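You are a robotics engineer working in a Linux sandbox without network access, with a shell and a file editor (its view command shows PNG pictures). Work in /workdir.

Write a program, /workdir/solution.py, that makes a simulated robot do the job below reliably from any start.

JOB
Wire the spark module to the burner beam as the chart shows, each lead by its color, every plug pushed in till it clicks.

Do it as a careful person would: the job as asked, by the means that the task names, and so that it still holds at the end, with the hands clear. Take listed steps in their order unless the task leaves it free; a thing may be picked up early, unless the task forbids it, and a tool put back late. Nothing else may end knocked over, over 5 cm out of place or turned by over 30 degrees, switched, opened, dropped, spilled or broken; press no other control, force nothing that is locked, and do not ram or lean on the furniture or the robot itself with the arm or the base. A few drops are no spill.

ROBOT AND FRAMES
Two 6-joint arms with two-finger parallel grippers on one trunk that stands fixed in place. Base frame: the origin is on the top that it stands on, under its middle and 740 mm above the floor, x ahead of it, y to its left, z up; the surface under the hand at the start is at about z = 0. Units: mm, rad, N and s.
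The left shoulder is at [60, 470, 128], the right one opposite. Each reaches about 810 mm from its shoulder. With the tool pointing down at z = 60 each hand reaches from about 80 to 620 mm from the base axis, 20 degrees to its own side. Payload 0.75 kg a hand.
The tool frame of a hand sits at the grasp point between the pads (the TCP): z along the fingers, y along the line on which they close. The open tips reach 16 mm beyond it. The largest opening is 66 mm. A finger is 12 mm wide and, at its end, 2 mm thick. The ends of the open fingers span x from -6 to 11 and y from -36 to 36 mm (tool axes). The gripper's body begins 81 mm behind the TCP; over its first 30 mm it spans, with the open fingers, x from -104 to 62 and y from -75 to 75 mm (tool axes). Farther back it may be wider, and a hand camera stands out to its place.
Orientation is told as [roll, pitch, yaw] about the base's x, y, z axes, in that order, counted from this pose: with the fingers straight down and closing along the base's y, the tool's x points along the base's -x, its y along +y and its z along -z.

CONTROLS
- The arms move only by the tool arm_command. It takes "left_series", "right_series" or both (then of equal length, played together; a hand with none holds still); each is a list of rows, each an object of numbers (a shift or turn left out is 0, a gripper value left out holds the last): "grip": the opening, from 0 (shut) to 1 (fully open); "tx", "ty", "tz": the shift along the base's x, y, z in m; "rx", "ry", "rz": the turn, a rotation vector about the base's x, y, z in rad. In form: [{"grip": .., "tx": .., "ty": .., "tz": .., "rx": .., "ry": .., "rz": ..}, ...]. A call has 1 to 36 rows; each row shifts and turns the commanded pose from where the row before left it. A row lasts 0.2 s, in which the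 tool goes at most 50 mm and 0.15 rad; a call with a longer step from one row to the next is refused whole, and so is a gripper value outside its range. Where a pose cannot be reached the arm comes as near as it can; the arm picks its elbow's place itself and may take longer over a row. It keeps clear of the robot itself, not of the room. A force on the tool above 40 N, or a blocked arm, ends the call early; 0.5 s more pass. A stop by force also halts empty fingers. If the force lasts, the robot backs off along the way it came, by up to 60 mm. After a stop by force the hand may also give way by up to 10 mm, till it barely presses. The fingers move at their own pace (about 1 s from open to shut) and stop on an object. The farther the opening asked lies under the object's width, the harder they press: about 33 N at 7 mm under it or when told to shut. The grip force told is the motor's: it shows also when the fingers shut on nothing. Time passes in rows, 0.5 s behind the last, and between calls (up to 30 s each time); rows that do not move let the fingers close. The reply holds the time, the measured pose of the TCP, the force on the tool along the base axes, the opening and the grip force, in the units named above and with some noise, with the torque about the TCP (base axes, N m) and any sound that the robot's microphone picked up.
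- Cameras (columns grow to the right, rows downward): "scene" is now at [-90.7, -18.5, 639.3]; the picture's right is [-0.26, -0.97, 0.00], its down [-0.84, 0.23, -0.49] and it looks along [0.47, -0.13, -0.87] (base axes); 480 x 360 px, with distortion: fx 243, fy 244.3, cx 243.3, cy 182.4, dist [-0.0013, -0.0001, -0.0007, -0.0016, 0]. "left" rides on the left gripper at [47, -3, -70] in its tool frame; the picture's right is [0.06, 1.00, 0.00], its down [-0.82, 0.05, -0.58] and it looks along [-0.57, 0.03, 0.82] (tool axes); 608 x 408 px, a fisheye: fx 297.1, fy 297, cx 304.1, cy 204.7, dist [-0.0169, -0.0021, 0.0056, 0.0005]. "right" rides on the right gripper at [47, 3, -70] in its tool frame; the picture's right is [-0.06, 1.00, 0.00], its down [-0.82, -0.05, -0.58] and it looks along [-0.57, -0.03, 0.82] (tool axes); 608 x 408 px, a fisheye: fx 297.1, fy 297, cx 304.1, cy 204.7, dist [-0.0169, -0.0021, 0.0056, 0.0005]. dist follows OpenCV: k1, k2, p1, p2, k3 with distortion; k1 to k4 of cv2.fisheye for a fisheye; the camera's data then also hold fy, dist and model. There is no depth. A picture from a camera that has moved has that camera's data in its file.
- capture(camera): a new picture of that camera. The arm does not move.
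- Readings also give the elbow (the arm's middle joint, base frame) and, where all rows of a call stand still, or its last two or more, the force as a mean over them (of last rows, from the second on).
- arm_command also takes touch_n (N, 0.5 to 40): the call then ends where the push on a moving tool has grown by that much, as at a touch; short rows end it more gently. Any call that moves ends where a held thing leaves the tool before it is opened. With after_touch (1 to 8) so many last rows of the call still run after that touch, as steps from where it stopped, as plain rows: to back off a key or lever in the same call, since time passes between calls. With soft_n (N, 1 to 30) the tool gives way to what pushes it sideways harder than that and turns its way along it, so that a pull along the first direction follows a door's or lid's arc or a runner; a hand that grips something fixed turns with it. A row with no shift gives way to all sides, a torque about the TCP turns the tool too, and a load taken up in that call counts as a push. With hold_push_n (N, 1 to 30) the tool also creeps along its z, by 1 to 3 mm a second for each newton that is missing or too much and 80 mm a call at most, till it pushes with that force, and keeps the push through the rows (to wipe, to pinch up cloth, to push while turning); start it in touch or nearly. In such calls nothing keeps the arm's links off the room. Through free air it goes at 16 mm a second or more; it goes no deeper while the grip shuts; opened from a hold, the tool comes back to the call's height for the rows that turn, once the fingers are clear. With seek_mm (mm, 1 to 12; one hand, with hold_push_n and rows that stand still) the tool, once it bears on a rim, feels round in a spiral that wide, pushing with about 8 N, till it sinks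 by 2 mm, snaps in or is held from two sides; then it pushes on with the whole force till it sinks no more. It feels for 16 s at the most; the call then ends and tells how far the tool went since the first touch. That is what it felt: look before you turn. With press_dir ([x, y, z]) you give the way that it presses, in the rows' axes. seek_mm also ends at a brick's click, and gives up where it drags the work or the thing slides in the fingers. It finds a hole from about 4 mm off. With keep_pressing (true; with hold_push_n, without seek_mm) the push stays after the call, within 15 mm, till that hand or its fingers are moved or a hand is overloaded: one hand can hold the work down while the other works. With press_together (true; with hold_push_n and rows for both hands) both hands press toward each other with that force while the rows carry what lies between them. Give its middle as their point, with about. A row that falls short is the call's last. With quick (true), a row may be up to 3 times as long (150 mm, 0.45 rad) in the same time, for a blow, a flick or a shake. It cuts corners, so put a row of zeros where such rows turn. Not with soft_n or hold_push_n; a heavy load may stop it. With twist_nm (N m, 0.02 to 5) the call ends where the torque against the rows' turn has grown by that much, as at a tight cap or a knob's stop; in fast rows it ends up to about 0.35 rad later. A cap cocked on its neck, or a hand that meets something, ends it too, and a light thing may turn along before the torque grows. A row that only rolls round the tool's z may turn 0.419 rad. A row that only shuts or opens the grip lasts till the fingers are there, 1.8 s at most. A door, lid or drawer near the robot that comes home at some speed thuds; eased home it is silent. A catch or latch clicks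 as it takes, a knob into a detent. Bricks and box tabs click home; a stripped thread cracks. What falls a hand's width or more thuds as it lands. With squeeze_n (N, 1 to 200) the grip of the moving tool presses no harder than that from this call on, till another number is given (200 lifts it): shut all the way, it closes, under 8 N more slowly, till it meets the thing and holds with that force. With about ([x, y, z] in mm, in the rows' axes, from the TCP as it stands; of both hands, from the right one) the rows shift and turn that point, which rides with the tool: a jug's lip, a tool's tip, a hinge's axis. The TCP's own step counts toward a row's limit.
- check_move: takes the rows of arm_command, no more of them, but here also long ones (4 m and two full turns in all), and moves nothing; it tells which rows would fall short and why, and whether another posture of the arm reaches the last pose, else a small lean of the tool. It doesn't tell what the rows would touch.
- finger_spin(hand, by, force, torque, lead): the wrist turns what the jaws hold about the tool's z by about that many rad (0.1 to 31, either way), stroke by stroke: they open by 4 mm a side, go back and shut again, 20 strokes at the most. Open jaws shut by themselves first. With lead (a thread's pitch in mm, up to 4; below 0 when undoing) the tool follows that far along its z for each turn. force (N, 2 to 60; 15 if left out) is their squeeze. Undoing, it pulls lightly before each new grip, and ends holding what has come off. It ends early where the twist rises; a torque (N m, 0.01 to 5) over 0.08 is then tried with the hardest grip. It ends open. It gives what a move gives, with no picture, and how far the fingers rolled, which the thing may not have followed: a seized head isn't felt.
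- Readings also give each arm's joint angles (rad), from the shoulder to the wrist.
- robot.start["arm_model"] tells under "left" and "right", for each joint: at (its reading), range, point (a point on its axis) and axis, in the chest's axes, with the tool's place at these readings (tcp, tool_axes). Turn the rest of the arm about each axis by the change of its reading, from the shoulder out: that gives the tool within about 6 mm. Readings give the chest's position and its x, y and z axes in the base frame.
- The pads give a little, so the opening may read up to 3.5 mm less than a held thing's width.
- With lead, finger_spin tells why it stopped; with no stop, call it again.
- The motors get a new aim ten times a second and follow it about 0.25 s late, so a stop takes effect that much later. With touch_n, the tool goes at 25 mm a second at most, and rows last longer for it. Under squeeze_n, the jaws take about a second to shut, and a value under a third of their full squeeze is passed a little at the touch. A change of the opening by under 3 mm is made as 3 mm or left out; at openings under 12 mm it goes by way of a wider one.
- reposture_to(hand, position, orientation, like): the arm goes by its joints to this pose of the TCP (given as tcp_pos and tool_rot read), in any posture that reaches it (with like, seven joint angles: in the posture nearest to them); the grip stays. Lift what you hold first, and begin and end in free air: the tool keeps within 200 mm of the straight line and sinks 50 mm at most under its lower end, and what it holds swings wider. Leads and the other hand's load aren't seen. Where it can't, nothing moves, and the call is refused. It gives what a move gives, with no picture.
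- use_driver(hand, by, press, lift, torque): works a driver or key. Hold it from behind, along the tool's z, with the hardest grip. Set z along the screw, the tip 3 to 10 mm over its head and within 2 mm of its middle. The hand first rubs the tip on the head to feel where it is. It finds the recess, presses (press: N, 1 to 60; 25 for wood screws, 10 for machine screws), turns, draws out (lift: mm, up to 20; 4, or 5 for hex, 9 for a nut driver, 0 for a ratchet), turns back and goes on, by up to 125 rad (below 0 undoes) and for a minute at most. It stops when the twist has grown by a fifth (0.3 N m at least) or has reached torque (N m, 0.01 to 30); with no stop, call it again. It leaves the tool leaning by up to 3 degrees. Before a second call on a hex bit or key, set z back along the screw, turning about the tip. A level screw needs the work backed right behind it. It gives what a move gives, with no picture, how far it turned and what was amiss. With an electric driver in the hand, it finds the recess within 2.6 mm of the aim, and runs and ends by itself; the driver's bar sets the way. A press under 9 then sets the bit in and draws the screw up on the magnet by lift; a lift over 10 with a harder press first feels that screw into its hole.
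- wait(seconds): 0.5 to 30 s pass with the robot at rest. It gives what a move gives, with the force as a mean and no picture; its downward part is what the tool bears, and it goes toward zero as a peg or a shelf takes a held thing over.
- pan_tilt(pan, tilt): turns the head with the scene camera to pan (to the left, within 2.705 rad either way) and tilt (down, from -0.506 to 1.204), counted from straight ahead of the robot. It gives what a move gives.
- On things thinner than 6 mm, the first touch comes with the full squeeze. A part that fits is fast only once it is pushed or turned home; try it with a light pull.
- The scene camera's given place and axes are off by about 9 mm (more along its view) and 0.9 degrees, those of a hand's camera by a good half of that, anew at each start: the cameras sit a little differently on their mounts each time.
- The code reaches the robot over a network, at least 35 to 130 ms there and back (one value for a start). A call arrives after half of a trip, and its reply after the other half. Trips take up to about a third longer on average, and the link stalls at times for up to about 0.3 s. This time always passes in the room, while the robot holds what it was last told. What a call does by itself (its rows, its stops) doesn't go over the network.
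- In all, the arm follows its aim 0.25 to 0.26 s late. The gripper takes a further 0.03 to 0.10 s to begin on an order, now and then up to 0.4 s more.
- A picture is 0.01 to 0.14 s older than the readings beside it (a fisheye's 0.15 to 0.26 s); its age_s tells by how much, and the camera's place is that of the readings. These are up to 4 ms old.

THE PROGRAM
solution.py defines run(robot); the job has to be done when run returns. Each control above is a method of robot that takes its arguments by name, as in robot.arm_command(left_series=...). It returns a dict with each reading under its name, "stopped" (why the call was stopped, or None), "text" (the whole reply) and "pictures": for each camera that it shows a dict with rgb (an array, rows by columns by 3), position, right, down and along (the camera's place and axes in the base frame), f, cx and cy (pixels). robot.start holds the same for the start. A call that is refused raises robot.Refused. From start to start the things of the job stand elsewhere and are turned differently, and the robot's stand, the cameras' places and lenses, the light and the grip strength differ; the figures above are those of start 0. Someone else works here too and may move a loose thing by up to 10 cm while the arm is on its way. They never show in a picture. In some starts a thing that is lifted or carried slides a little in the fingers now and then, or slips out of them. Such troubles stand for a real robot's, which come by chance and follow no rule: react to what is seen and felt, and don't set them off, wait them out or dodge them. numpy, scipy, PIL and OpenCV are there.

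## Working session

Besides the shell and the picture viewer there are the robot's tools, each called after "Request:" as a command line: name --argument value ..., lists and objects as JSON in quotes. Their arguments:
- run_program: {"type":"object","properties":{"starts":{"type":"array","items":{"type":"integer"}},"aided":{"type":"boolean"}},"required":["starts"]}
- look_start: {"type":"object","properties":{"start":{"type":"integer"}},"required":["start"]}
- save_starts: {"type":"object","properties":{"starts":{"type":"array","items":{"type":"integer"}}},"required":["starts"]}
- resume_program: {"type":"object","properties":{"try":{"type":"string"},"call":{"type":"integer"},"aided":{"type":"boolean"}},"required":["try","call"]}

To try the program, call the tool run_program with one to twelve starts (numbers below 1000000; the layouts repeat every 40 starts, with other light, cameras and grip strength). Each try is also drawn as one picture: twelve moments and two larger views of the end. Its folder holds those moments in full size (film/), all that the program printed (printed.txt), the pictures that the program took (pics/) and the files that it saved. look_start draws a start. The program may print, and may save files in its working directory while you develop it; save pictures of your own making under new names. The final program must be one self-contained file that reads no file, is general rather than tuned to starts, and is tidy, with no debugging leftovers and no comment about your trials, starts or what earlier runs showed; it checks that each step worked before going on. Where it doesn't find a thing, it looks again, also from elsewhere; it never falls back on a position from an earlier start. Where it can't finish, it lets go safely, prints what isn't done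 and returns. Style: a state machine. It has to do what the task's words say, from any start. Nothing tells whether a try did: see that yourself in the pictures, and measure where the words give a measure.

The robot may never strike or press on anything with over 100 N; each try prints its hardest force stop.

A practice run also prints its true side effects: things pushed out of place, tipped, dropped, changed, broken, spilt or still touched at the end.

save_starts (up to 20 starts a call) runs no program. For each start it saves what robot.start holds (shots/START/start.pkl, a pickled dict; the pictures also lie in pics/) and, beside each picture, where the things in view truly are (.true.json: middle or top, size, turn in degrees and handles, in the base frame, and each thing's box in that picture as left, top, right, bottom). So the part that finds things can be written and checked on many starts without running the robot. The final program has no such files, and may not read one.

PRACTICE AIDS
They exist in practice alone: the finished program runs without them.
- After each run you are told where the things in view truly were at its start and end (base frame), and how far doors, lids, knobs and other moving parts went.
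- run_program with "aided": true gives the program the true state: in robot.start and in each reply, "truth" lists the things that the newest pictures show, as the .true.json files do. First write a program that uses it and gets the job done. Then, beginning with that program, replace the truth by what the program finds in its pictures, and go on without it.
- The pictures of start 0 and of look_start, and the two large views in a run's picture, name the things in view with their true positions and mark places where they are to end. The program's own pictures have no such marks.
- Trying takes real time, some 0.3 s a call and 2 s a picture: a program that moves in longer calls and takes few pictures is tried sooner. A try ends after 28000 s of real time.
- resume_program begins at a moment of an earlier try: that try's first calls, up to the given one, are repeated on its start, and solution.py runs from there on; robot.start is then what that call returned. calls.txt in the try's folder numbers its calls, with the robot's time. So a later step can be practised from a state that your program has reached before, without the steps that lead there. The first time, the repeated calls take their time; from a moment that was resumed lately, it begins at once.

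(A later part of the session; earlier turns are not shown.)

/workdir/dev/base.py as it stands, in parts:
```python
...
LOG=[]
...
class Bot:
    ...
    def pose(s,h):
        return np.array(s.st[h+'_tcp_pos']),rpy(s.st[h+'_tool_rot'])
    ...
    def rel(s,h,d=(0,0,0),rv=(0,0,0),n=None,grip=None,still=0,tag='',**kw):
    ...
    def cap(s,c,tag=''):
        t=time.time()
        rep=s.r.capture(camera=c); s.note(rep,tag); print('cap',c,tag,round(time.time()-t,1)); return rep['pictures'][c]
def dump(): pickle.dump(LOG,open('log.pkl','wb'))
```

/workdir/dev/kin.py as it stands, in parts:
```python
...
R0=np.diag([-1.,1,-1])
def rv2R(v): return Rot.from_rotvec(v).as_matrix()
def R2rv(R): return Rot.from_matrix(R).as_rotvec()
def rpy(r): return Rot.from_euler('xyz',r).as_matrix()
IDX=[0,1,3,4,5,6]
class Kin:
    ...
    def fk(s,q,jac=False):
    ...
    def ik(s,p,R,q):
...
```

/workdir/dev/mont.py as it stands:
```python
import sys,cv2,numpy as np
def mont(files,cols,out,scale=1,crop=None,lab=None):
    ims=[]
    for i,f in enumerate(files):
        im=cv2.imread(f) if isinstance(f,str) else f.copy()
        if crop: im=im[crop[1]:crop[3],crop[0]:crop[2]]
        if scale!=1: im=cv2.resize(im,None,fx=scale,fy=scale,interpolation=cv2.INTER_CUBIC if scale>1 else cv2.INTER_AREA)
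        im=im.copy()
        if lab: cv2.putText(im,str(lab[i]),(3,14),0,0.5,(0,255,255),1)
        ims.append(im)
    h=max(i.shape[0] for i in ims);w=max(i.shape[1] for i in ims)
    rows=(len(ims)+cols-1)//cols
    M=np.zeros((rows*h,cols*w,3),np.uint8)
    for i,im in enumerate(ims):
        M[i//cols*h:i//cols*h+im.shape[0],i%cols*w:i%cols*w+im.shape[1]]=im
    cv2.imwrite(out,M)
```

```bash
cd /workdir/dev; cat > cam.py <<'E'
import numpy as np, cv2
from kin import *
class Cam:
    def __init__(s,p):
        s.rgb=p['rgb']; s.p=np.array(p['position'],float)
        R=np.array([p['right'],p['down'],p['along']],float).T; U,_,V=np.linalg.svd(R); s.R=U@V
        s.f=np.array([p['f'],p['fy']]); s.c=np.array([p['cx'],p['cy']]); s.k=np.array(p['dist']); s.fish=p['model']=='fisheye'
    def pc(s,X):
        X=np.asarray(X,float)
        if s.fish:
            r=np.hypot(X[...,0],X[...,1])+1e-9; t=np.arctan2(r,X[...,2]); t2=t*t; k=s.k
            d=t*(1+t2*(k[0]+t2*(k[1]+t2*(k[2]+t2*k[3]))))
            return X[...,:2]*(d/r)[...,None]*s.f+s.c
        x=X[...,0]/X[...,2];y=X[...,1]/X[...,2];r2=x*x+y*y;k=s.k
        g=1+r2*(k[0]+r2*(k[1]+r2*k[4]))
        return np.stack([x*g+2*k[2]*x*y+k[3]*(r2+2*x*x),y*g+k[2]*(r2+2*y*y)+2*k[3]*x*y],-1)*s.f+s.c
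    def proj(s,X): return s.pc((np.asarray(X,float)-s.p)@s.R)
    def rayc(s,uv):
        m=(np.asarray(uv,float)-s.c)/s.f
        if s.fish:
            d=np.hypot(m[...,0],m[...,1])+1e-9;t=d.copy();k=s.k
            for _ in range(8):
                t2=t*t;t=d/(1+t2*(k[0]+t2*(k[1]+t2*(k[2]+t2*k[3]))))
            return np.concatenate([m*(np.sin(t)/d)[...,None],np.cos(t)[...,None]],-1)
        v=np.concatenate([m,np.ones_like(m[...,:1])],-1); return v/np.linalg.norm(v,axis=-1,keepdims=True)
    def ray(s,uv): return s.rayc(uv)@s.R.T
    def hit(s,uv,z):
        r=s.ray(uv); return s.p+r*((z-s.p[2])/r[...,2])[...,None]
    def rect(s,o,a,b,ar,br,res):
        A,B=np.meshgrid(np.arange(ar[0],ar[1],res),np.arange(br[0],br[1],res))
        uv=s.proj(np.array(o)+A[...,None]*np.array(a)+B[...,None]*np.array(b)).astype(np.float32)
        return cv2.remap(s.rgb,uv[...,0],uv[...,1],cv2.INTER_CUBIC)
E
cat > a2.py <<'E'
from cam import *
from mont import mont
import pickle
L=pickle.load(open('../runs/004_start0/log.pkl','rb'))
P=[(c,Cam(p)) for d in L[1:] for c,p in d['pictures'].items()]
ims=[]
for i,o in [(2,(384,100)),(3,(387,19)),(4,(377,-47)),(8,(367,-126))]:
    ims.append(P[i][1].rect([o[0],o[1],6.5],[0,-1,0],[-1,0,0],(-30,30),(-50,50),0.15)[...,::-1])
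mont(ims,4,'../v/a.png')
L=pickle.load(open('../runs/005_start0/log.pkl','rb'))
P=[p['rgb'][...,::-1] for d in L[1:] for c,p in d['pictures'].items()]
mont(P[::2],4,'../v/b.png',scale=0.6)
E
python3 a2.py
```

```text
(no output)
```

View /workdir/v/a.png

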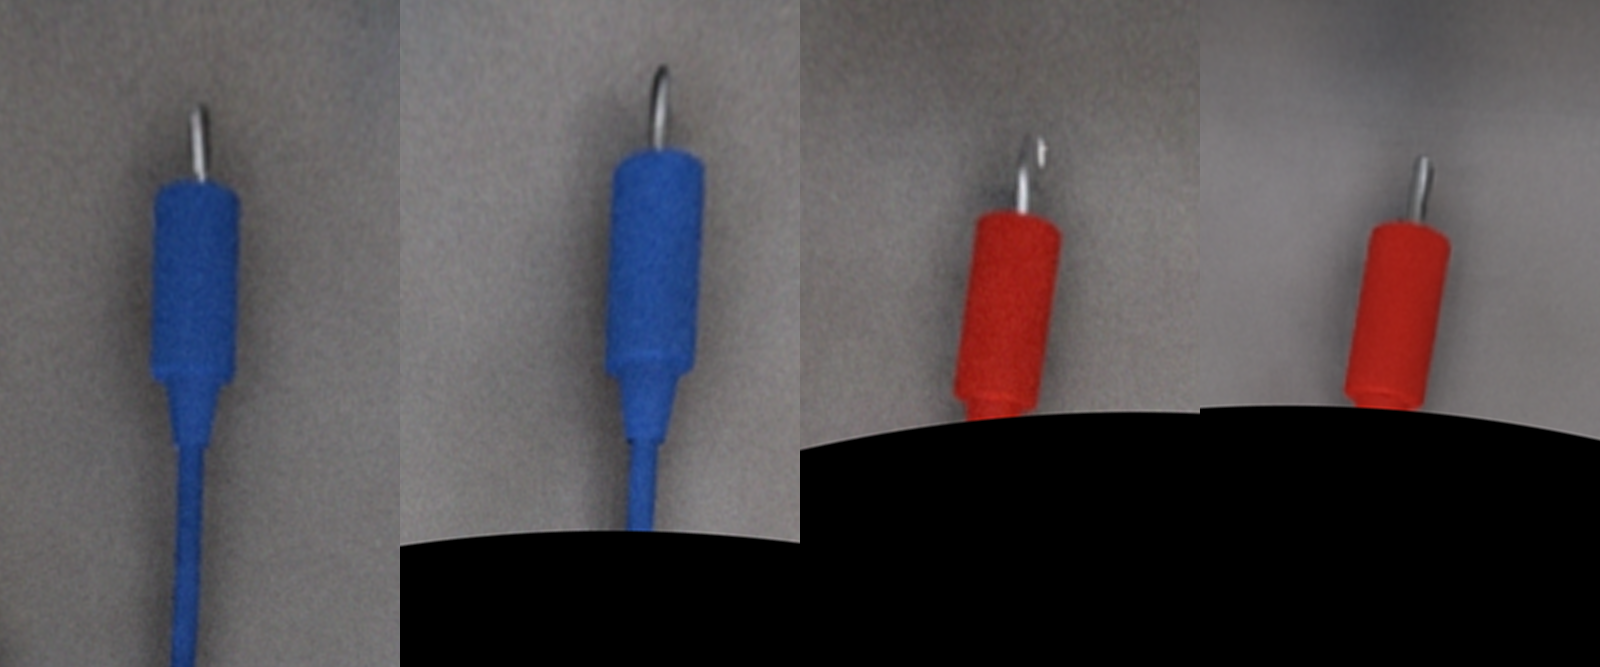

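View /workdir/v/b.png

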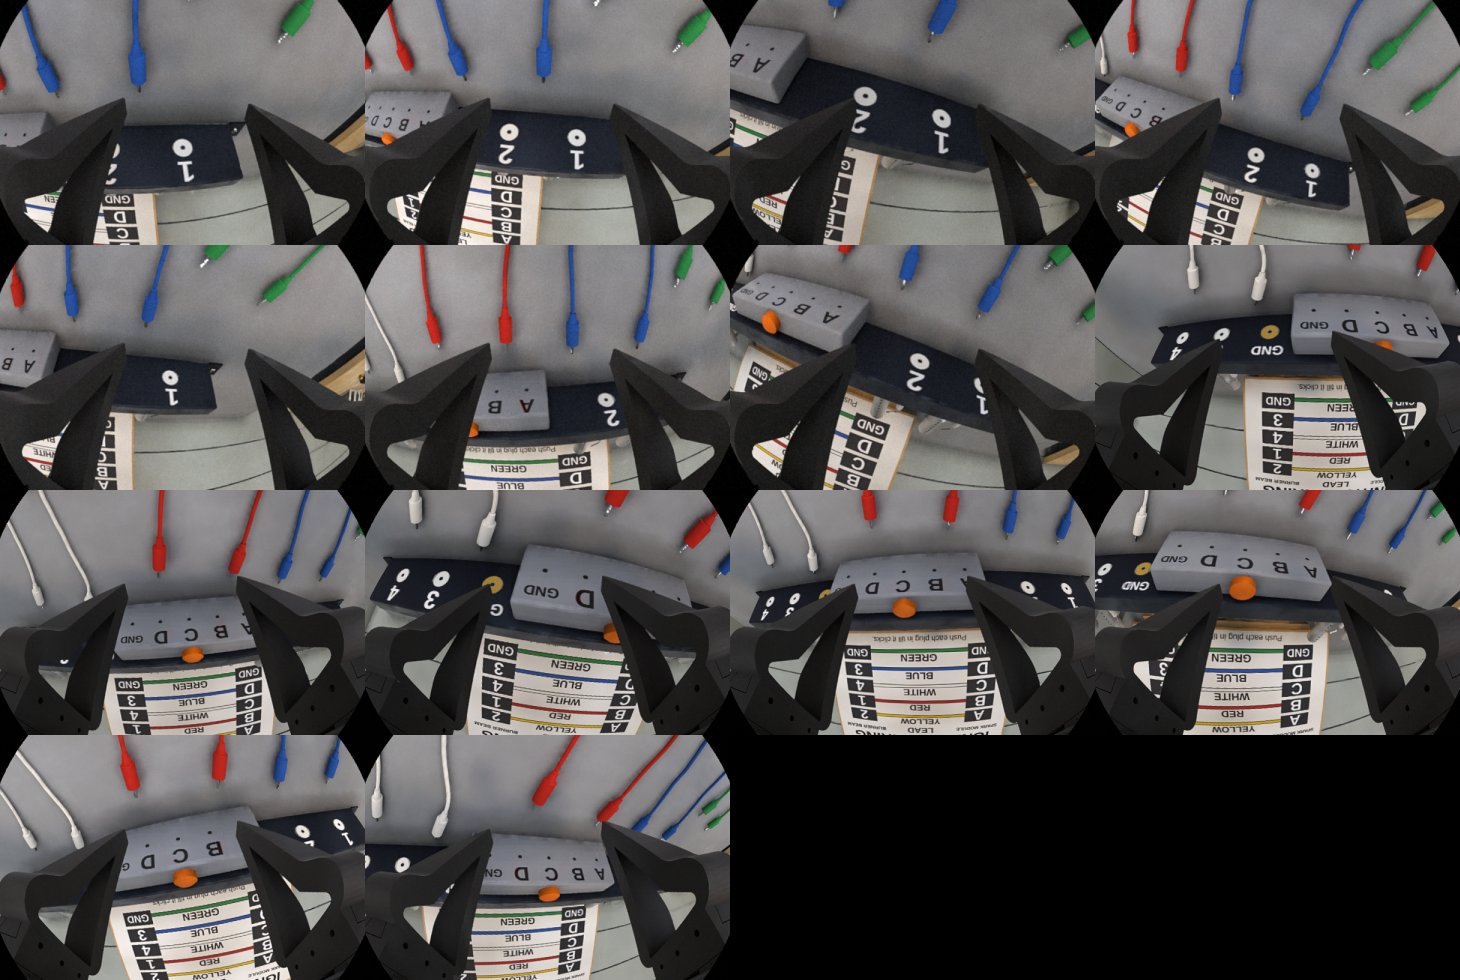

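```bash
cd /workdir/dev; cat > a3.py <<'E'
from cam import *
from mont import mont
import pickle
L=pickle.load(open('../runs/004_start0/log.pkl','rb'))
P=[Cam(p) for d in L[1:] for c,p in d['pictures'].items()]
obs={'2':[(0,302,258),(1,247,267),(2,222,308),(3,329,273)],'1':[(0,379,261),(1,360,281),(2,364,329),(6,229,234)],'A':[(4,329,195),(5,301,225)],'B':[(4,253,186),(5,245,223)],
'MG':[(7,354,202),(8,216,198),(9,239,163)],'D':[(8,283,196),(9,277,162)],'C':[(8,352,195),(9,318,162)]}
for k,o in obs.items():
    A=np.zeros((3,3));b=np.zeros(3)
    for i,u,v in o:
        r=P[i].ray([u,v]);M=np.eye(3)-np.outer(r,r);A+=M;b+=M@P[i].p
    print(k,np.linalg.solve(A,b).round(1))
ims=[P[i].rect([x,-50,0],[0,-1,0],[0,0,-1],(-260,260),(-110,10),0.35)[...,::-1] for i,x in [(3,490),(9,490),(9,455),(10,490)]]
mont(ims,1,'../v/a.png')
E
python3 a3.py
```

```text
2 [496.3  61.   32.7]
1 [518.2 155.4  18. ]
A [358.  -50.3 104.8]
B [357.7 -62.2 104.3]
MG [ 437.4 -173.3   29.9]
D [ 394.  -132.5   65.7]
C [ 402.5 -108.6   60.3]
```

View /workdir/v/a.png

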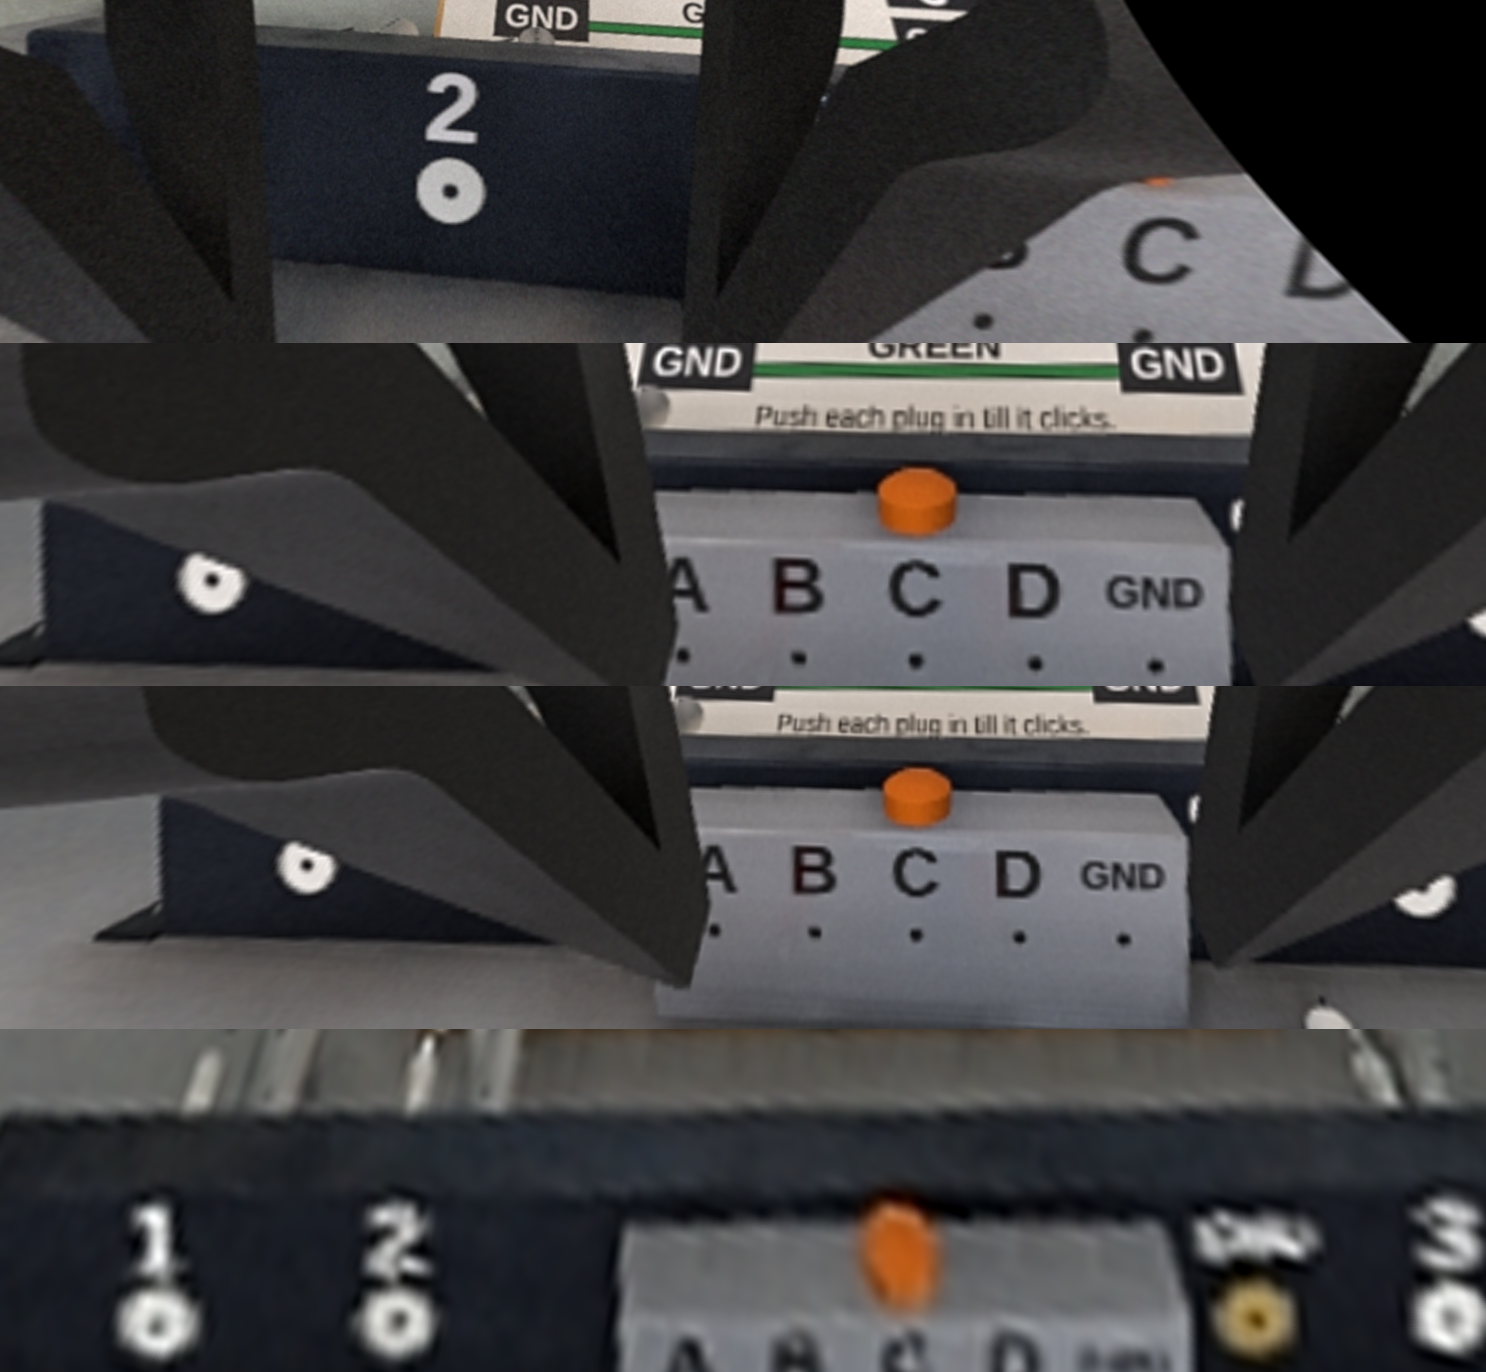

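```bash
cd /workdir/dev; cat > ba.py <<'E'
from cam import *
import pickle
from scipy.optimize import least_squares
from scipy import ndimage as ndi
np.set_printoptions(precision=2,suppress=True,linewidth=200)
def masks(rgb):
    f=cv2.GaussianBlur(rgb.astype(np.float32),(0,0),0.7)+8; r,g,b=f[...,0],f[...,1],f[...,2]
    return {'red':(r>1.9*g)&(g<1.5*b),'green':(g>1.35*r)&(g>1.2*b),'blue':(b>1.7*r)&(b>75),'yellow':(r>2*b)&(g>1.7*b)&(g>0.65*r)}
def plug_obs(c,plugs):
    M=masks(c.rgb);out=[]
    for name,X,ax in plugs:
        if name not in M: continue
        uv=c.proj(X); d=np.linalg.norm(X-c.p); w=13*297/d
        if not(15<uv[0]<593 and 15<uv[1]<393) or d>330: continue
        k=int(w*0.72)|1
        m=cv2.morphologyEx(M[name].astype(np.uint8),cv2.MORPH_OPEN,cv2.getStructuringElement(cv2.MORPH_ELLIPSE,(k,k)))
        n,lab,st,ce=cv2.connectedComponentsWithStats(m)
        if n<2: continue
        j=1+np.argmin(np.linalg.norm(ce[1:]-uv,axis=1))
        if np.linalg.norm(ce[j]-uv)>35: continue
        cs,_=cv2.findContours(cv2.resize(M[name].astype(np.float32),None,fx=3,fy=3,interpolation=cv2.INTER_LINEAR).__gt__(0.5).astype(np.uint8),cv2.RETR_LIST,cv2.CHAIN_APPROX_NONE)
        pts=(np.vstack([x[:,0] for x in cs])-1)/3
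        dt=ndi.distance_transform_edt(lab!=j)
        ii=np.clip(pts.round().astype(int),0,[607,407])
        pts=pts[(dt[ii[:,1],ii[:,0]]<2.5)]
        if st[j,1]<2 or len(pts)<60: continue
        out.append((X,ax,pts[np.linspace(0,len(pts)-1,40).astype(int)],ce[j]))
    return out
def sdf(c,X,ax,pts,s0,s1):
    e1=np.cross(ax,[0,0,1]);e2=np.cross(ax,e1);t=np.linspace(0,2*np.pi,24,endpoint=False)
    ring=6.5*(np.cos(t)[:,None]*e1+np.sin(t)[:,None]*e2)
    uv=c.proj(np.vstack([X+ax*s0+ring,X+ax*s1+ring]))
    H=uv[cv2.convexHull(uv.astype(np.float32),returnPoints=False)[:,0]]
    E=np.roll(H,-1,0)-H;N=np.c_[E[:,1],-E[:,0]];N/=np.linalg.norm(N,axis=1)[:,None]
    return (pts@N.T-(H*N).sum(1)).max(1)
def holes(c):
    g=c.rgb.astype(np.float32).mean(2)
    bh=cv2.morphologyEx(cv2.GaussianBlur(g,(0,0),0.7),cv2.MORPH_CLOSE,cv2.getStructuringElement(cv2.MORPH_ELLIPSE,(13,13)))
    v=1-cv2.GaussianBlur(g,(0,0),0.7)/(bh+1)
    n,lab,st,ce=cv2.connectedComponentsWithStats(((v>0.3)&(bh>60)).astype(np.uint8))
    o=[]
    for j in range(1,n):
        if 5<=st[j,4]<130 and max(st[j,2:4])<14 and st[j,4]>0.55*st[j,2]*st[j,3]: o.append(ndi.center_of_mass(v-0.25,lab,j)[::-1])
    return np.array(o).reshape(-1,2)
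import copy
def moved(c,x):
    d=copy.copy(c);d.p=c.p+x[:3];d.R=rv2R(x[3:])@c.R;return d
if __name__=='__main__':
    C=[];meta=[]
    for r in ('004','005'):
        L=pickle.load(open(f'../runs/{r}_start0/log.pkl','rb'))
        for d in L:
            if 'left_tcp_pos' in d: st=d
            if d is L[0]: continue
            for h,p in d['pictures'].items():
                if h!='scene': C.append(Cam(p));meta.append((h,st))
    plugs=[(t['name'].split()[0],np.r_[t['centre'][:2],6.5],np.array([np.cos(np.radians(t['yaw']+90)),np.sin(np.radians(t['yaw']+90)),0])) for t in L[0]['truth']['scene']['things'] if 'plug' in t['name']] if isinstance(L[0]['truth'],dict) else [(t['name'].split()[0],np.r_[t['centre'][:2],6.5],np.array([np.cos(np.radians(t['yaw']+90)),np.sin(np.radians(t['yaw']+90)),0])) for t in L[0]['truth'] if 'plug' in t['name']]
    O=[plug_obs(c,plugs) for c in C];Hs=[holes(c) for c in C]
    XS=[]
    for c,o in zip(C,O):
        f=lambda x:np.concatenate([(moved(c,x).proj(X-2*ax)-ce) for X,ax,p,ce in o]+[x/[5,5,5,.04,.04,.04]])
        x=least_squares(f,np.zeros(6),loss='soft_l1',x_scale=[1,1,1,.01,.01,.01]).x;XS.append(x)
    obs={'2':[(0,302,258),(1,247,267),(2,222,308),(3,329,273)],'1':[(0,379,261),(1,360,281),(2,364,329),(6,229,234)],'A':[(4,329,195),(5,301,225)],'B':[(4,253,186),(5,245,223)],
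    'MG':[(7,354,202),(8,216,198),(9,239,163)],'D':[(8,283,196),(9,277,162)],'C':[(8,352,195),(9,318,162)],'G':[(7,277,241)],'4':[(9,94,189)]}
    for k,o in obs.items():
        print(k,[moved(C[i],XS[i]).hit([u,v],35).round(1) for i,u,v in o])
    pickle.dump((C,meta,O,Hs,XS),open('ba.pkl','wb'))
E
python3 ba.py
```

```text
2 [array([471.9,  64.6,  35. ]), array([469.3,  65.5,  35. ]), array([471.8,  64.2,  35. ]), array([476.1,  65.7,  35. ])]
1 [array([470.2, 143. ,  35. ]), array([469.8, 144.2,  35. ]), array([472.1, 145.1,  35. ]), array([468.3, 144.7,  35. ])]
A [array([437.4, -31.3,  35. ]), array([518.3, -45.8,  35. ])]
B [array([436.5, -64.8,  35. ]), array([515.2, -95.9,  35. ])]
MG [array([ 434.2, -167.1,   35. ]), array([ 429.3, -160.7,   35. ]), array([ 434.7, -165. ,   35. ])]
D [array([ 429.7, -130.2,   35. ]), array([ 435.3, -132. ,   35. ])]
C [array([430.5, -99.4,  35. ]), array([436.7, -97. ,  35. ])]
G [array([ 463.8, -215.9,   35. ])]
4 [array([ 465.6, -347.3,   35. ])]
```

```bash
cd /workdir/dev; cat > ba2.py <<'E'
from ba import *
from scipy.sparse import lil_matrix
C,meta,O,Hs,XS=pickle.load(open('ba.pkl','rb'))
names=['1','2','A','B','C','D','MG','G','3','4']
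P=np.array([[470,144,35],[471,65,35],[437,-31,35],[436,-64,35],[435,-98,35],[435,-131,35],[434,-165,35],[466,-216,35],[466,-270,35],[465,-347,35]],float)
XS=np.array(XS)
def assoc(c,H,thr):
    uv=c.proj(P);D=np.linalg.norm(uv[:,None]-H[None],axis=2)
    return [(j,H[D[j].argmin()]) for j in range(10) if D[j].min()<thr]
# coarse re-association
rng=np.random.default_rng(0)
def res(c,x,o,A,P,s0,s1,pr=1):
    m=moved(c,x)
    return np.concatenate([sdf(m,X,ax,p,s0,s1)*0.25 for X,ax,p,ce in o]+[2*(m.proj(P[j])-uv) for j,uv in A]+[pr*x/[8,8,8,.06,.06,.06]])
for i,c in enumerate(C):
    best=None
    for x0 in [XS[i],np.zeros(6)]+[XS[i]+np.r_[0,0,0,rng.normal(0,.025,3)] for _ in range(4)]:
        x=x0
        for thr in (14,7):
            A=assoc(moved(c,x),Hs[i],thr)
            r=least_squares(lambda x:res(c,x,O[i],A,P,-15,11),x,loss='soft_l1',x_scale=[1,1,1,.01,.01,.01],max_nfev=15);x=r.x
        sc=r.cost-8*len(assoc(moved(c,x),Hs[i],3))
        if best is None or sc<best[0]: best=(sc,x)
    XS[i]=best[1]
s=np.array([-15.,11])
for thr in (10,5,3):
    As=[assoc(moved(c,x),H,thr) for c,x,H in zip(C,XS,Hs)]
    def f(z):
        P_=z[:30].reshape(10,3)
        return np.concatenate([res(c,z[32+6*i:38+6*i],O[i],As[i],P_,z[30],z[31],0.3) for i,c in enumerate(C)])
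    z=np.r_[P.ravel(),s,XS.ravel()]
    n=[len(res(c,XS[i],O[i],As[i],P,*s)) for i,c in enumerate(C)];S=lil_matrix((sum(n),len(z)),dtype=int);k=0
    for i,m in enumerate(n): S[k:k+m,:32]=1;S[k:k+m,32+6*i:38+6*i]=1;k+=m
    z=least_squares(f,z,loss='soft_l1',jac_sparsity=S,x_scale='jac',max_nfev=25).x
    P=z[:30].reshape(10,3);s=z[30:32];XS=z[32:].reshape(-1,6)
print(s)
for j in range(10): print(names[j],P[j],sum(j in [a for a,_ in A] for A in As))
for i,c in enumerate(C):
    m=moved(c,XS[i]);h,st=meta[i]
    tcp=np.array(st[h+'_tcp_pos']); tt=m.p+rv2R(XS[i][3:])@(tcp-c.p)
    print(i,h[0],len(O[i]),len(As[i]),'dcam',XS[i][:3],'deg',np.degrees(XS[i][3:]),'dtcp',tt-tcp,'rms %.2f'%np.sqrt(np.mean([np.sum((m.proj(P[j])-uv)**2) for j,uv in As[i]]+[0])))
pickle.dump((P,XS),open('ba2.pkl','wb'))
E
time python3 ba2.py
```

```text
[-15.15  13.41]
1 [472.44 144.85  32.99] 18
2 [472.28  64.65  33.14] 22
A [439.92 -32.51  32.87] 28
B [439.82 -66.59  32.95] 30
C [ 439.67 -100.59   33.04] 26
D [ 439.53 -134.63   33.16] 28
MG [ 439.34 -168.56   33.45] 25
G [ 471.33 -220.87   33.97] 10
3 [ 471.32 -286.02   33.88] 11
4 [ 471.3  -356.4    33.86] 7
0 l 6 3 dcam [-2.21  7.7   0.96] deg [-3.32  4.45  0.51] dtcp [-7.86  3.89 -2.55] rms 0.04
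1 l 5 4 dcam [-3.45  0.39  6.41] deg [-3.73  3.96  2.28] dtcp [-8.41 -2.48  3.28] rms 0.10
2 l 4 4 dcam [1.55 3.7  5.67] deg [-3.85  3.91  3.41] dtcp [-3.33  1.68  2.48] rms 0.20
3 l 3 4 dcam [ 4.75  9.84 -0.42] deg [-3.16  6.    3.51] dtcp [-1.51 10.47 -7.14] rms 0.10
4 l 2 5 dcam [6.59 6.99 3.97] deg [-3.3   4.32  0.89] dtcp [ 2.2   4.66 -0.97] rms 0.10
5 l 0 1 dcam [-1.04  0.3  -1.57] deg [-0.01  1.2   0.24] dtcp [-1.9   0.6  -3.13] rms 0.00
6 l 2 4 dcam [ -5.01 -25.14   1.9 ] deg [-0.5   3.22  1.43] dtcp [ -9.02 -24.59  -0.73] rms 1.15
7 r 3 3 dcam [-5.48 -0.7  11.04] deg [ 0.8  -1.43  1.9 ] dtcp [-3.71  1.85 12.23] rms 0.17
8 r 2 3 dcam [-5.44 -3.49  7.58] deg [ 0.57 -0.5   2.23] dtcp [-4.89 -0.44  8.13] rms 0.14
9 r 4 7 dcam [-4.92 -0.05  0.9 ] deg [ 0.35 -0.4   2.45] dtcp [-4.6   3.41  1.41] rms 0.07
10 l 1 3 dcam [ 1.46  6.66 -7.03] deg [-2.23  4.5   4.56] dtcp [ -3.15  10.54 -13.12] rms 0.07
11 l 4 5 dcam [ 3.03  4.41 -0.47] deg [-2.98  4.43  2.93] dtcp [-0.88  4.73 -4.93] rms 0.15
12 l 5 7 dcam [ 3.59  8.15 -7.88] deg [-2.13  4.14  4.59] dtcp [  0.67  12.61 -13.25] rms 0.09
13 l 5 7 dcam [ 4.    7.44 -5.46] deg [-1.84  5.11  2.55] dtcp [ -1.21   8.8  -11.94] rms 0.07
14 l 1 4 dcam [ 4.58  6.75 -5.77] deg [-2.4   4.65  4.1 ] dtcp [ -0.26  10.08 -12.38] rms 0.14
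15 l 5 6 dcam [ 4.36  8.76 -2.67] deg [-2.48  5.29  0.86] dtcp [-0.85  7.42 -9.44] rms 0.11
16 l 6 6 dcam [ 3.87  5.45 -3.86] deg [-2.18  4.71  3.65] dtcp [-1.04  7.52 -9.45] rms 0.10
17 l 4 6 dcam [ 2.64  7.05 -3.97] deg [-2.35  5.14  2.06] dtcp [ -2.4    7.34 -10.41] rms 0.07
18 l 3 3 dcam [ 1.88  8.59 -8.09] deg [-1.94  4.98  3.71] dtcp [ -3.4   11.64 -14.96] rms 0.22
19 l 6 4 dcam [ 2.23  8.59 -2.8 ] deg [-2.14  5.29  0.78] dtcp [-3.32  7.23 -8.75] rms 0.23
20 l 5 3 dcam [ 2.78  7.5  -3.15] deg [-2.12  5.14  1.48] dtcp [-2.58  6.88 -8.67] rms 0.11
21 l 2 6 dcam [ 1.95  7.81 -7.72] deg [-1.72  5.02  3.72] dtcp [ -2.64  11.35 -14.61] rms 0.06
22 l 2 6 dcam [ 5.26  5.   -0.43] deg [-2.82  5.23  2.89] dtcp [-0.08  5.56 -6.65] rms 0.11
23 l 4 4 dcam [ 0.76  4.54 -1.54] deg [-3.52  3.98  3.35] dtcp [-2.43  4.54 -4.88] rms 0.11
24 r 0 8 dcam [-8.53  0.65  3.26] deg [ 0.24 -1.16  2.64] dtcp [-6.8   4.09  4.61] rms 0.04
25 r 1 9 dcam [-8.31  0.68  2.91] deg [ 0.13 -0.9   2.61] dtcp [-6.88  4.1   4.03] rms 0.09
26 r 4 5 dcam [-7.83 -0.57  3.03] deg [ 0.53 -1.75  2.42] dtcp [-6.29  2.75  5.11] rms 0.22
27 r 0 9 dcam [-8.28 -0.12  3.88] deg [ 0.41 -1.34  2.65] dtcp [-6.34  3.36  5.34] rms 0.05
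28 r 1 7 dcam [-7.03 -0.76  3.64] deg [ 0.18 -0.97  2.54] dtcp [-6.26  2.68  4.89] rms 0.76
29 r 2 5 dcam [-6.68 -0.55  4.72] deg [ 0.47 -1.14  2.45] dtcp [-5.41  2.73  6.  ] rms 0.10
30 r 3 10 dcam [-7.45 -0.22  3.94] deg [ 0.35 -1.07  2.66] dtcp [-6.11  3.34  5.2 ] rms 0.11
31 r 3 4 dcam [-6.86  0.45  4.65] deg [-0.08 -0.44  2.49] dtcp [-6.36  3.57  5.21] rms 0.08
32 r 3 7 dcam [-5.05 -2.87  5.63] deg [ 0.61 -1.35  2.36] dtcp [-4.84  0.36  7.41] rms 0.12
33 r 1 6 dcam [-8.3   0.01  2.85] deg [ 0.02 -1.31  2.63] dtcp [-6.64  3.4   4.53] rms 0.05
34 r 4 5 dcam [-7.52 -1.51  3.37] deg [ 0.41 -1.48  2.44] dtcp [-5.94  1.8   5.11] rms 0.08
35 r 3 9 dcam [-7.22 -2.68  3.12] deg [ 0.17 -2.03  2.42] dtcp [-6.71  0.56  5.79] rms 0.09
36 r 4 6 dcam [-5.48 -2.62  4.36] deg [ 0.58 -1.7   2.24] dtcp [-5.26  0.44  6.63] rms 0.53
37 r 3 7 dcam [-6.72 -1.99  3.99] deg [ 0.34 -1.15  2.56] dtcp [-6.42  1.47  5.5 ] rms 0.07
real	2m32.739s
user	2m31.837s
sys	0m0.314s
```

```bash
cd /workdir/dev; cat > ba3.py <<'E'
from ba import *
C,meta,O,Hs,XS=pickle.load(open('ba.pkl','rb'));P,XS=pickle.load(open('ba2.pkl','rb'))
L=pickle.load(open('../runs/005_start0/log.pkl','rb'))
for h in ('left','right'):
    K=Kin(L[0],h);D=[]
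    for i,c in enumerate(C):
        if meta[i][0]!=h or i in(5,6,0): continue
        st=meta[i][1];p=np.array(st[h+'_tcp_pos']);R=rpy(st[h+'_tool_rot'])@R0
        q,_=K.ik(p,R,np.array(st[h+'_joint angles'])[IDX])
        J=K.fk(q,True)[2]
        D.append((q,R.T@(c.p-p),R.T@c.R,moved(c,XS[i]),np.array(st[h+'_force']),J[2]/1000,i))
    print(np.mean([d[1] for d in D],0),np.std([d[1] for d in D],0))
    for mode in (0,1):
        def f(z):
            o=[]
            for q,cp,cR,m,F,g,i in D:
                dq=z[:6].copy()
                if mode: dq-=z[12:18]*g
                p,R=K.fk(q+dq);pc=p+R@(cp+z[6:9]);Rc=R@rv2R(z[9:12])@cR
                e=R2rv(m.R@Rc.T)
                tgt=m.p+m.R[:,2]*170
                o.append(np.r_[tgt-(pc+Rc[:,2]*170),e*100])
            return np.r_[np.ravel(o),z[:6]/.05,z[6:9]/4,z[9:12]/.007,z[12:]/0.1]
        r=least_squares(f,np.zeros(18),loss='soft_l1')
        print(h,'dq deg',np.degrees(r.x[:6]),'mount',r.x[6:9],np.degrees(r.x[9:12]),r.x[12:]*100)
        E=r.fun[:6*len(D)].reshape(-1,6);print('rms',E.std(0))
        if mode:
            for d,e in zip(D,E): print(d[6],e,d[4],d[0])
E
python3 ba3.py
```

```text
[ 46.66  -3.59 -70.01] [0.29 0.27 0.48]
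left dq deg [-2.69 -0.85  0.21  6.39  0.78 -1.27] mount [ 5.76 -0.51  9.3 ] [-0.1  -0.52  0.03] [0. 0. 0. 0. 0. 0.]
rms [0.85 1.39 2.07 0.39 0.72 0.35]
left dq deg [-2.7  -0.74 -0.05  6.4   0.83 -1.3 ] mount [ 5.85 -0.49  9.62] [-0.11 -0.54  0.03] [-0.   -0.4   1.12  0.83  1.34  0.  ]
rms [0.84 1.37 2.03 0.39 0.72 0.35]
1 [-1.52 -3.39  4.17  0.62 -0.27 -0.62] [ 9.  -9.9  1.6] [0.85 0.48 1.3  0.01 1.36 0.85]
2 [ 1.69  0.4   3.62  0.08 -0.01 -0.2 ] [ 3.1 -3.1  3.1] [0.85 0.53 1.39 0.   1.19 0.85]
3 [-1.37  3.7  -1.57 -0.45  2.39  0.51] [-8.9 14.2 -2.2] [ 1.    0.65  1.17 -0.26  1.18  1.08]
4 [ 1.42 -1.15  6.18 -1.1  -1.14  0.92] [-4.3  9.6  0.5] [ 1.07  1.13  0.25 -0.27  1.61  1.04]
10 [ 0.45 -1.35 -0.01  0.09 -0.25  0.31] [  6.8 -11.1  -1.7] [ 1.06  0.41  1.58 -0.54  1.14  1.27]
11 [ 0.05 -0.01  0.4   0.24  0.09 -0.14] [-8.7 11.3 -1.8] [ 0.96  0.47  1.32 -0.15  1.05  1.  ]
12 [ 0.28  0.32 -0.2  -0.18 -0.4  -0.22] [  5.3 -11.3  -0.3] [ 1.08  0.31  1.71 -0.57  0.91  1.32]
13 [-0.07  1.49 -0.87  0.17 -0.32 -0.34] [-6.4 15.1 -3.8] [ 1.15  0.54  1.19 -0.4   1.3   1.49]
14 [-0.   -0.61  0.55 -0.07 -0.05  0.19] [  7.5 -13.7  -1.3] [ 1.02  0.46  1.43 -0.54  1.1   1.49]
15 [ 0.14  0.38 -0.17 -0.29 -0.33 -0.16] [-10.4  21.1  -5.4] [ 1.12  0.88  0.59 -0.37  1.71  1.33]
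16 [ 0.4   1.13 -0.45 -0.11 -0.07 -0.36] [  6.  -13.8   0.2] [ 1.1   0.37  1.53 -0.33  1.03  1.41]
17 [-0.89  0.   -0.29  0.03 -0.14 -0.13] [-8.8 15.7 -4.6] [ 1.09  0.62  1.02 -0.37  1.4   1.28]
18 [ 0.5   0.2  -0.74 -0.15 -0.43 -0.2 ] [  6.5 -11.9   0.2] [ 1.14  0.41  1.48 -0.55  1.32  1.5 ]
19 [-1.04  0.65 -1.44  0.45 -0.2   0.01] [-10.   21.6  -6. ] [ 1.14  0.81  0.64 -0.29  1.71  1.1 ]
20 [-0.57  0.11 -1.55  0.63 -0.32 -0.02] [ 10.1 -22.1   3.1] [ 1.13  0.8   0.76 -0.27  1.55  1.01]
21 [-0.33 -0.9   0.11  0.17 -0.5   0.26] [  6.2 -15.    0.4] [ 1.17  0.47  1.37 -0.58  1.34  1.34]
22 [ 0.06 -0.15  0.32 -0.06  1.09 -0.24] [-7.9 11.  -2.1] [ 0.99  0.49  1.28 -0.27  1.1   1.29]
23 [ 0.79 -0.    0.45  0.18  0.02 -0.07] [  8.7 -11.5   0.6] [ 0.87  0.34  1.53 -0.12  1.02  0.73]
[ 46.8    2.95 -70.16] [0.18 0.12 0.17]
right dq deg [ 0.09 -0.57  0.26 -0.04 -1.02 -2.09] mount [ 5.64 -0.13 -4.03] [-0.11 -0.54 -0.03] [0. 0. 0. 0. 0. 0.]
rms [0.58 0.98 1.54 0.19 0.65 0.21]
right dq deg [ 0.06 -0.96  0.39 -0.08 -1.03 -2.11] mount [ 5.74  0.18 -3.92] [-0.11 -0.51 -0.03] [ 0.    1.29 -0.44  0.84 -1.    0.  ]
rms [0.57 0.98 1.51 0.2  0.66 0.21]
7 [-0.27 -0.18  4.56 -0.18  0.36 -0.58] [ 0.3 -1.1  3. ] [ 0.7   0.25  1.66 -0.    1.22  0.7 ]
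8 [-0.34 -3.32  0.49  0.02  1.37 -0.35] [-7.5 -9.1  0.6] [ 0.89  0.41  1.58 -0.27  0.99  1.02]
9 [ 2.04  1.04 -4.02  0.12  0.82 -0.08] [ 5.   9.8 -0.4] [ 1.18  0.15  1.76 -0.53  1.09  1.38]
24 [-0.66  0.53  0.12  0.08 -0.67  0.12] [-3.  -3.7 -3.9] [ 0.9   0.23  1.7  -0.5   1.16  1.22]
25 [-0.44  0.43  0.05 -0.   -0.58  0.05] [1.1 0.4 3.9] [ 0.97  0.27  1.72 -0.58  1.14  1.31]
26 [ 0.01  0.2  -0.62 -0.05 -0.87  0.02] [ 6.  10.2 -0.8] [ 1.02  0.26  1.74 -0.31  0.96  1.21]
27 [-0.44 -0.17 -0.03  0.19 -0.72  0.25] [ -7.6 -10.2  -2.2] [ 0.97  0.42  1.38 -0.39  1.28  1.25]
28 [ 0.19  0.05  0.08 -0.02 -0.26 -0.07] [ 6.6 11.  -1.3] [ 0.92  0.31  1.74 -0.57  0.96  1.1 ]
29 [-0.02 -0.04 -0.25  0.    0.13 -0.04] [ 7.4  7.9 -2.6] [ 0.86  0.23  1.77 -0.33  1.    1.04]
30 [ 0.03  0.29 -0.3   0.09 -0.28  0.26] [ -5.6 -10.7  -2.5] [ 1.04  0.42  1.4  -0.42  1.23  1.25]
31 [ 0.04  0.49 -0.05 -0.73  0.62 -0.12] [ 5.6 10.1 -1. ] [ 1.03  0.15  1.94 -0.55  0.95  1.3 ]
32 [0.07 0.35 0.15 0.03 0.67 0.25] [-8.6 -9.2 -2.5] [ 0.89  0.33  1.51 -0.16  0.96  0.69]
33 [ 0.12 -0.7   0.49 -0.03 -0.96  0.22] [ 1.4 -0.1  3.1] [ 1.01  0.35  1.67 -0.58  1.02  1.51]
34 [ 0.38 -1.64 -0.55  0.21 -0.56  0.05] [ -5.6 -10.7  -2.2] [ 1.02  0.35  1.59 -0.4   1.01  1.39]
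35 [-0.08 -0.61  0.6  -0.15 -0.74  0.16] [ 5.9  9.9 -1.8] [ 0.86  0.22  1.88 -0.44  0.6   0.98]
36 [ 0.33  0.34  0.28 -0.09  0.09  0.01] [ 6.5  8.2 -2.5] [ 0.92  0.12  1.99 -0.24  0.63  0.77]
37 [-0.27  0.27 -0.36 -0.14  0.03  0.12] [-5.1 -9.9 -3. ] [ 0.99  0.3   1.63 -0.42  0.97  0.94]
```

```bash
cd /workdir; cat > dev/e3.py <<'E'
np.set_printoptions(precision=1,suppress=True,linewidth=200)
class Arm:
    def __init__(s,b,h,dq):
        s.b,s.h=b,h; s.K=Kin(b.r.start,h); s.dq=np.radians(dq)
        s.cp=b.pose(h)[0]; s.cR=R0.copy()
    def q(s):
        p,R=s.b.pose(s.h); return s.K.ik(p,R@R0,np.array(s.b.st[s.h+'_joint angles'])[IDX])[0]
    def true(s): return s.K.fk(s.q()+s.dq)
    def qc(s): return s.K.ik(s.cp,s.cR,s.q())[0]
    def cmdq(s,q,**kw):
        p,R=s.K.fk(q); rep=s.b.rel(s.h,p-s.cp,R2rv(R@s.cR.T),**kw); s.cp,s.cR=p,R
        LOG[-1]['qc']=np.array(q);LOG[-1]['q']=s.q(); return rep
    def goto(s,p,R,it=3,**kw):
        qd=s.K.ik(np.array(p,float),R,s.q()+s.dq)[0]-s.dq
        fr=np.array([2,18,8,3,4,3])/1000
        qc=qd+np.sign(qd-s.q())*fr+s.bias if hasattr(s,'bias') else qd
        s.bias=getattr(s,'bias',np.zeros(6))
        for i in range(it):
            q0=s.q()
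            s.cmdq(qc,still=1,**kw); q=s.q(); e=qd-q
            mv=np.abs(q-q0)>0.006
            s.bias=np.where(mv,0.5*s.bias+0.5*(qc-q-np.sign(q-q0)*fr),s.bias)
            print('   e',e*1000,'lag',(qc-q)*1000,'true err',s.true()[0]-p)
            if np.abs(s.true()[0]-p).max()<0.7: break
            qc=np.where(np.abs(e)>0.0015,qd+np.sign(e)*fr+s.bias,qc)
def run(robot):
    b=Bot(robot)
    try:
        l=Arm(b,'left',[-2.69,-0.85,0.21,6.39,0.78,-1.27]); r=Arm(b,'right',[0.09,-.57,.26,0,-1.02,-2.09])
        R=rpy([0,-0.5,0])@R0
        l.goto([370,100,80],R,it=1)
        q=l.qc()
        for k in list(range(10,34,2)):
            l.cmdq(q+k*0.001*np.array([1,2,-1,1,1,1]),still=1,tag='ramp')
        for k in range(3): l.cmdq(l.qc(),still=1,tag='ramp')
        for k in list(range(20,-8,-2)):
            l.cmdq(q+k*0.001*np.array([1,2,-1,1,1,1]),still=1,tag='ramp')
        l.goto([372,100,50],R,grip=0.55,it=4);b.cap('left')
        r.goto([330,-70,50],rpy([0,0,0])@rpy([0,0,1.4])@rpy([0,-0.8,0])@R0,it=1);b.cap('right')
        l.goto([372,100,30],R,it=4);b.cap('left');b.cap('right')
        l.goto([372,100,20],R,it=3);b.cap('left');b.cap('right')
    finally: dump()
E
cat dev/base.py dev/kin.py dev/e3.py > solution.py
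```

```text
(no output)
```

Request:
run_program --starts '[0]' --aided true

```text
start 0: the program ran to its end; ended at 46 s after 48 calls; force stops 0; side effects: none; picture: runs/006_start0/film.png
truly, at the start (base frame, mm): red lead middle [256.0, -71.0, 3.0]; red plug middle [377.0, -47.0, 7.0], turned -97.0 degrees; red plug middle [367.0, -126.0, 7.0], turned -97.0 degrees; yellow lead middle [127.0, -283.0, 3.0]; yellow plug middle [239.0, -232.0, 7.0], turned -84.0 degrees; yellow plug middle [248.0, -311.0, 7.0], turned -84.0 degrees; blue lead middle [269.0, 55.0, 3.0]; blue plug middle [384.0, 100.0, 7.0], turned -88.0 degrees; blue plug middle [387.0, 19.0, 7.0], turned -88.0 degrees; white lead middle [295.0, -246.0, 3.0]; white plug middle [425.0, -228.0, 6.0], turned -114.0 degrees; white plug middle [393.0, -300.0, 7.0], turned -114.0 degrees; green lead middle [199.0, 203.0, 3.0]; green plug middle [322.0, 213.0, 7.0], turned -104.0 degrees; green plug middle [303.0, 136.0, 7.0], turned -104.0 degrees
truly, at the end (base frame, mm): red lead middle [256.0, -71.0, 3.0]; red plug middle [377.0, -47.0, 7.0], turned -97.0 degrees; red plug middle [367.0, -126.0, 7.0], turned -97.0 degrees; yellow lead middle [127.0, -283.0, 3.0]; yellow plug middle [239.0, -232.0, 7.0], turned -84.0 degrees; yellow plug middle [248.0, -311.0, 7.0], turned -84.0 degrees; blue lead middle [269.0, 55.0, 3.0]; blue plug middle [384.0, 100.0, 7.0], turned -88.0 degrees; blue plug middle [387.0, 19.0, 7.0], turned -88.0 degrees; white lead middle [295.0, -246.0, 3.0]; white plug middle [393.0, -300.0, 7.0], turned -114.0 degrees; green lead middle [199.0, 203.0, 3.0]; green plug middle [322.0, 213.0, 7.0], turned -104.0 degrees; green plug middle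 [303.0, 136.0, 7.0], turned -104.0 degrees
.574, -0.121] F [-4.3, 9.0, 0.7] w 36.1 None [] t 32.4 0.6
   e [ 0.1 -3.8 -3.2  1.5 -1.5  0.4] lag [ -0.3  20.2 -14.4 -13.4 -16.2  22.4] true err [-0.5  1.5 -2.7]
 left d [ 0.4 -2.4 17.4] -> [368.2, 85.2, 50.6] [0.044, -0.572, -0.113] F [-0.3, -0.7, -4.4] w 36.1 None [] t 33.4 0.6
   e [ 0.8 -2.6 -1.3 -4.3  0.8 -0.1] lag [  0.5 -15.3 -12.5 -12.5 -13.9  21.8] true err [-0.6  0.5 -1.9]
 left d [0.7 0.1 0.5] -> [368.0, 84.9, 51.9] [0.04, -0.572, -0.114] F [-1.9, 0.7, -6.1] w 36.1 None [] t 34.4 0.9
   e [ 1.2  1.3 -2.8 -6.7  3.6  3.8] lag [  0.8 -11.3 -14.  -20.9 -11.1  25.8] true err [-0.7  0.2 -0.6]
cap left  1.1
 right d [  13.   208.2 -248.4] -> [322.8, -72.6, 46.1] [0.073, -0.791, 1.337] F [-5.9, -4.9, 3.8] w 66.0 None [] t 37.8 1.7
   e [  0.4   9.8 -18.3   1.4  -6.8  -2.1] lag [  0.4   9.8 -18.3   1.4  -6.8  -2.1] true err [-5.  -3.8 -1.3]
cap right  2.1
 left d [ -4.9   6.9 -43.1] -> [366.9, 86.5, 29.6] [0.043, -0.571, -0.122] F [0.4, -0.3, 2.4] w 36.1 None [] t 39.1 0.8
   e [  1.3   2.  -13.    3.7   8.4  -4.5] lag [  0.9  25.4  -8.2 -10.4  -6.3  17.7] true err [-1.   2.5 -2.5]
 left d [ 2.6 -4.3  5.5] -> [366.7, 85.2, 30.4] [0.046, -0.564, -0.125] F [-4.8, 9.8, 1.1] w 36.1 None [] t 40.0 0.8
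   e [  1.3  -0.3  -2.7 -11.    0.2  12.5] lag [  0.9  24.1 -20.4 -17.3  -2.2  26.4] true err [-1.4  1.  -1.7]
 left d [ 1.6 -0.4  1.3] -> [369.2, 85.2, 31.9] [0.046, -0.576, -0.117] F [-3.6, 7.9, 1.5] w 36.1 None [] t 41.0 0.6
   e [ 1.6 -1.9  1.1  4.6 -4.1 -4.6] lag [  1.2  22.4 -18.  -13.2  -6.6  21.6] true err [ 1.2  1.2 -0.3]
 left d [ 0.5 -4.5 17.1] -> [368.6, 83.5, 32.8] [0.038, -0.572, -0.119] F [0.5, -2.6, -4.1] w 36.1 None [] t 42.0 0.6
   e [ 2.1  0.4  2.5 -4.8  1.9  6.2] lag [  1.7 -11.2 -16.5 -14.3  -8.5  24.1] true err [ 0.7 -0.6  0.7]
cap left  1.0
cap right  1.0
 left d [ -3.7   7.7 -32.2] -> [368.1, 83.6, 25.0] [0.038, -0.574, -0.119] F [-1.4, -1.3, 11.4] w 36.3 None [] t 43.3 0.7
   e [ 0.5  5.4  2.  -2.3 -3.9  3.5] lag [  0.1  29.8  -1.  -20.2 -14.3  30.5] true err [ 0.5 -0.2  3. ]
 left d [-0.2  0.2 -1.5] -> [368.0, 83.5, 25.0] [0.04, -0.576, -0.12] F [-1.6, -4.9, 14.0] w 36.3 None [] t 44.4 0.7
   e [-0.8  4.7  2.3  1.1 -5.6  0.5] lag [ -1.2  31.8   0.3 -17.9 -17.9  29.2] true err [ 0.4 -0.3  2.9]
 left d [0. 0. 0.] -> [367.9, 83.5, 25.0] [0.04, -0.578, -0.122] F [-2.0, -3.9, 13.3] w 36.3 None [] t 45.4 0.8
   e [-1.4  5.4  0.2  5.  -3.6 -1.8] lag [ -1.8  32.5  -1.9 -14.1 -15.9  26.9] true err [ 0.3 -0.2  2.9]
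cap left  1.0
cap right  1.0
```

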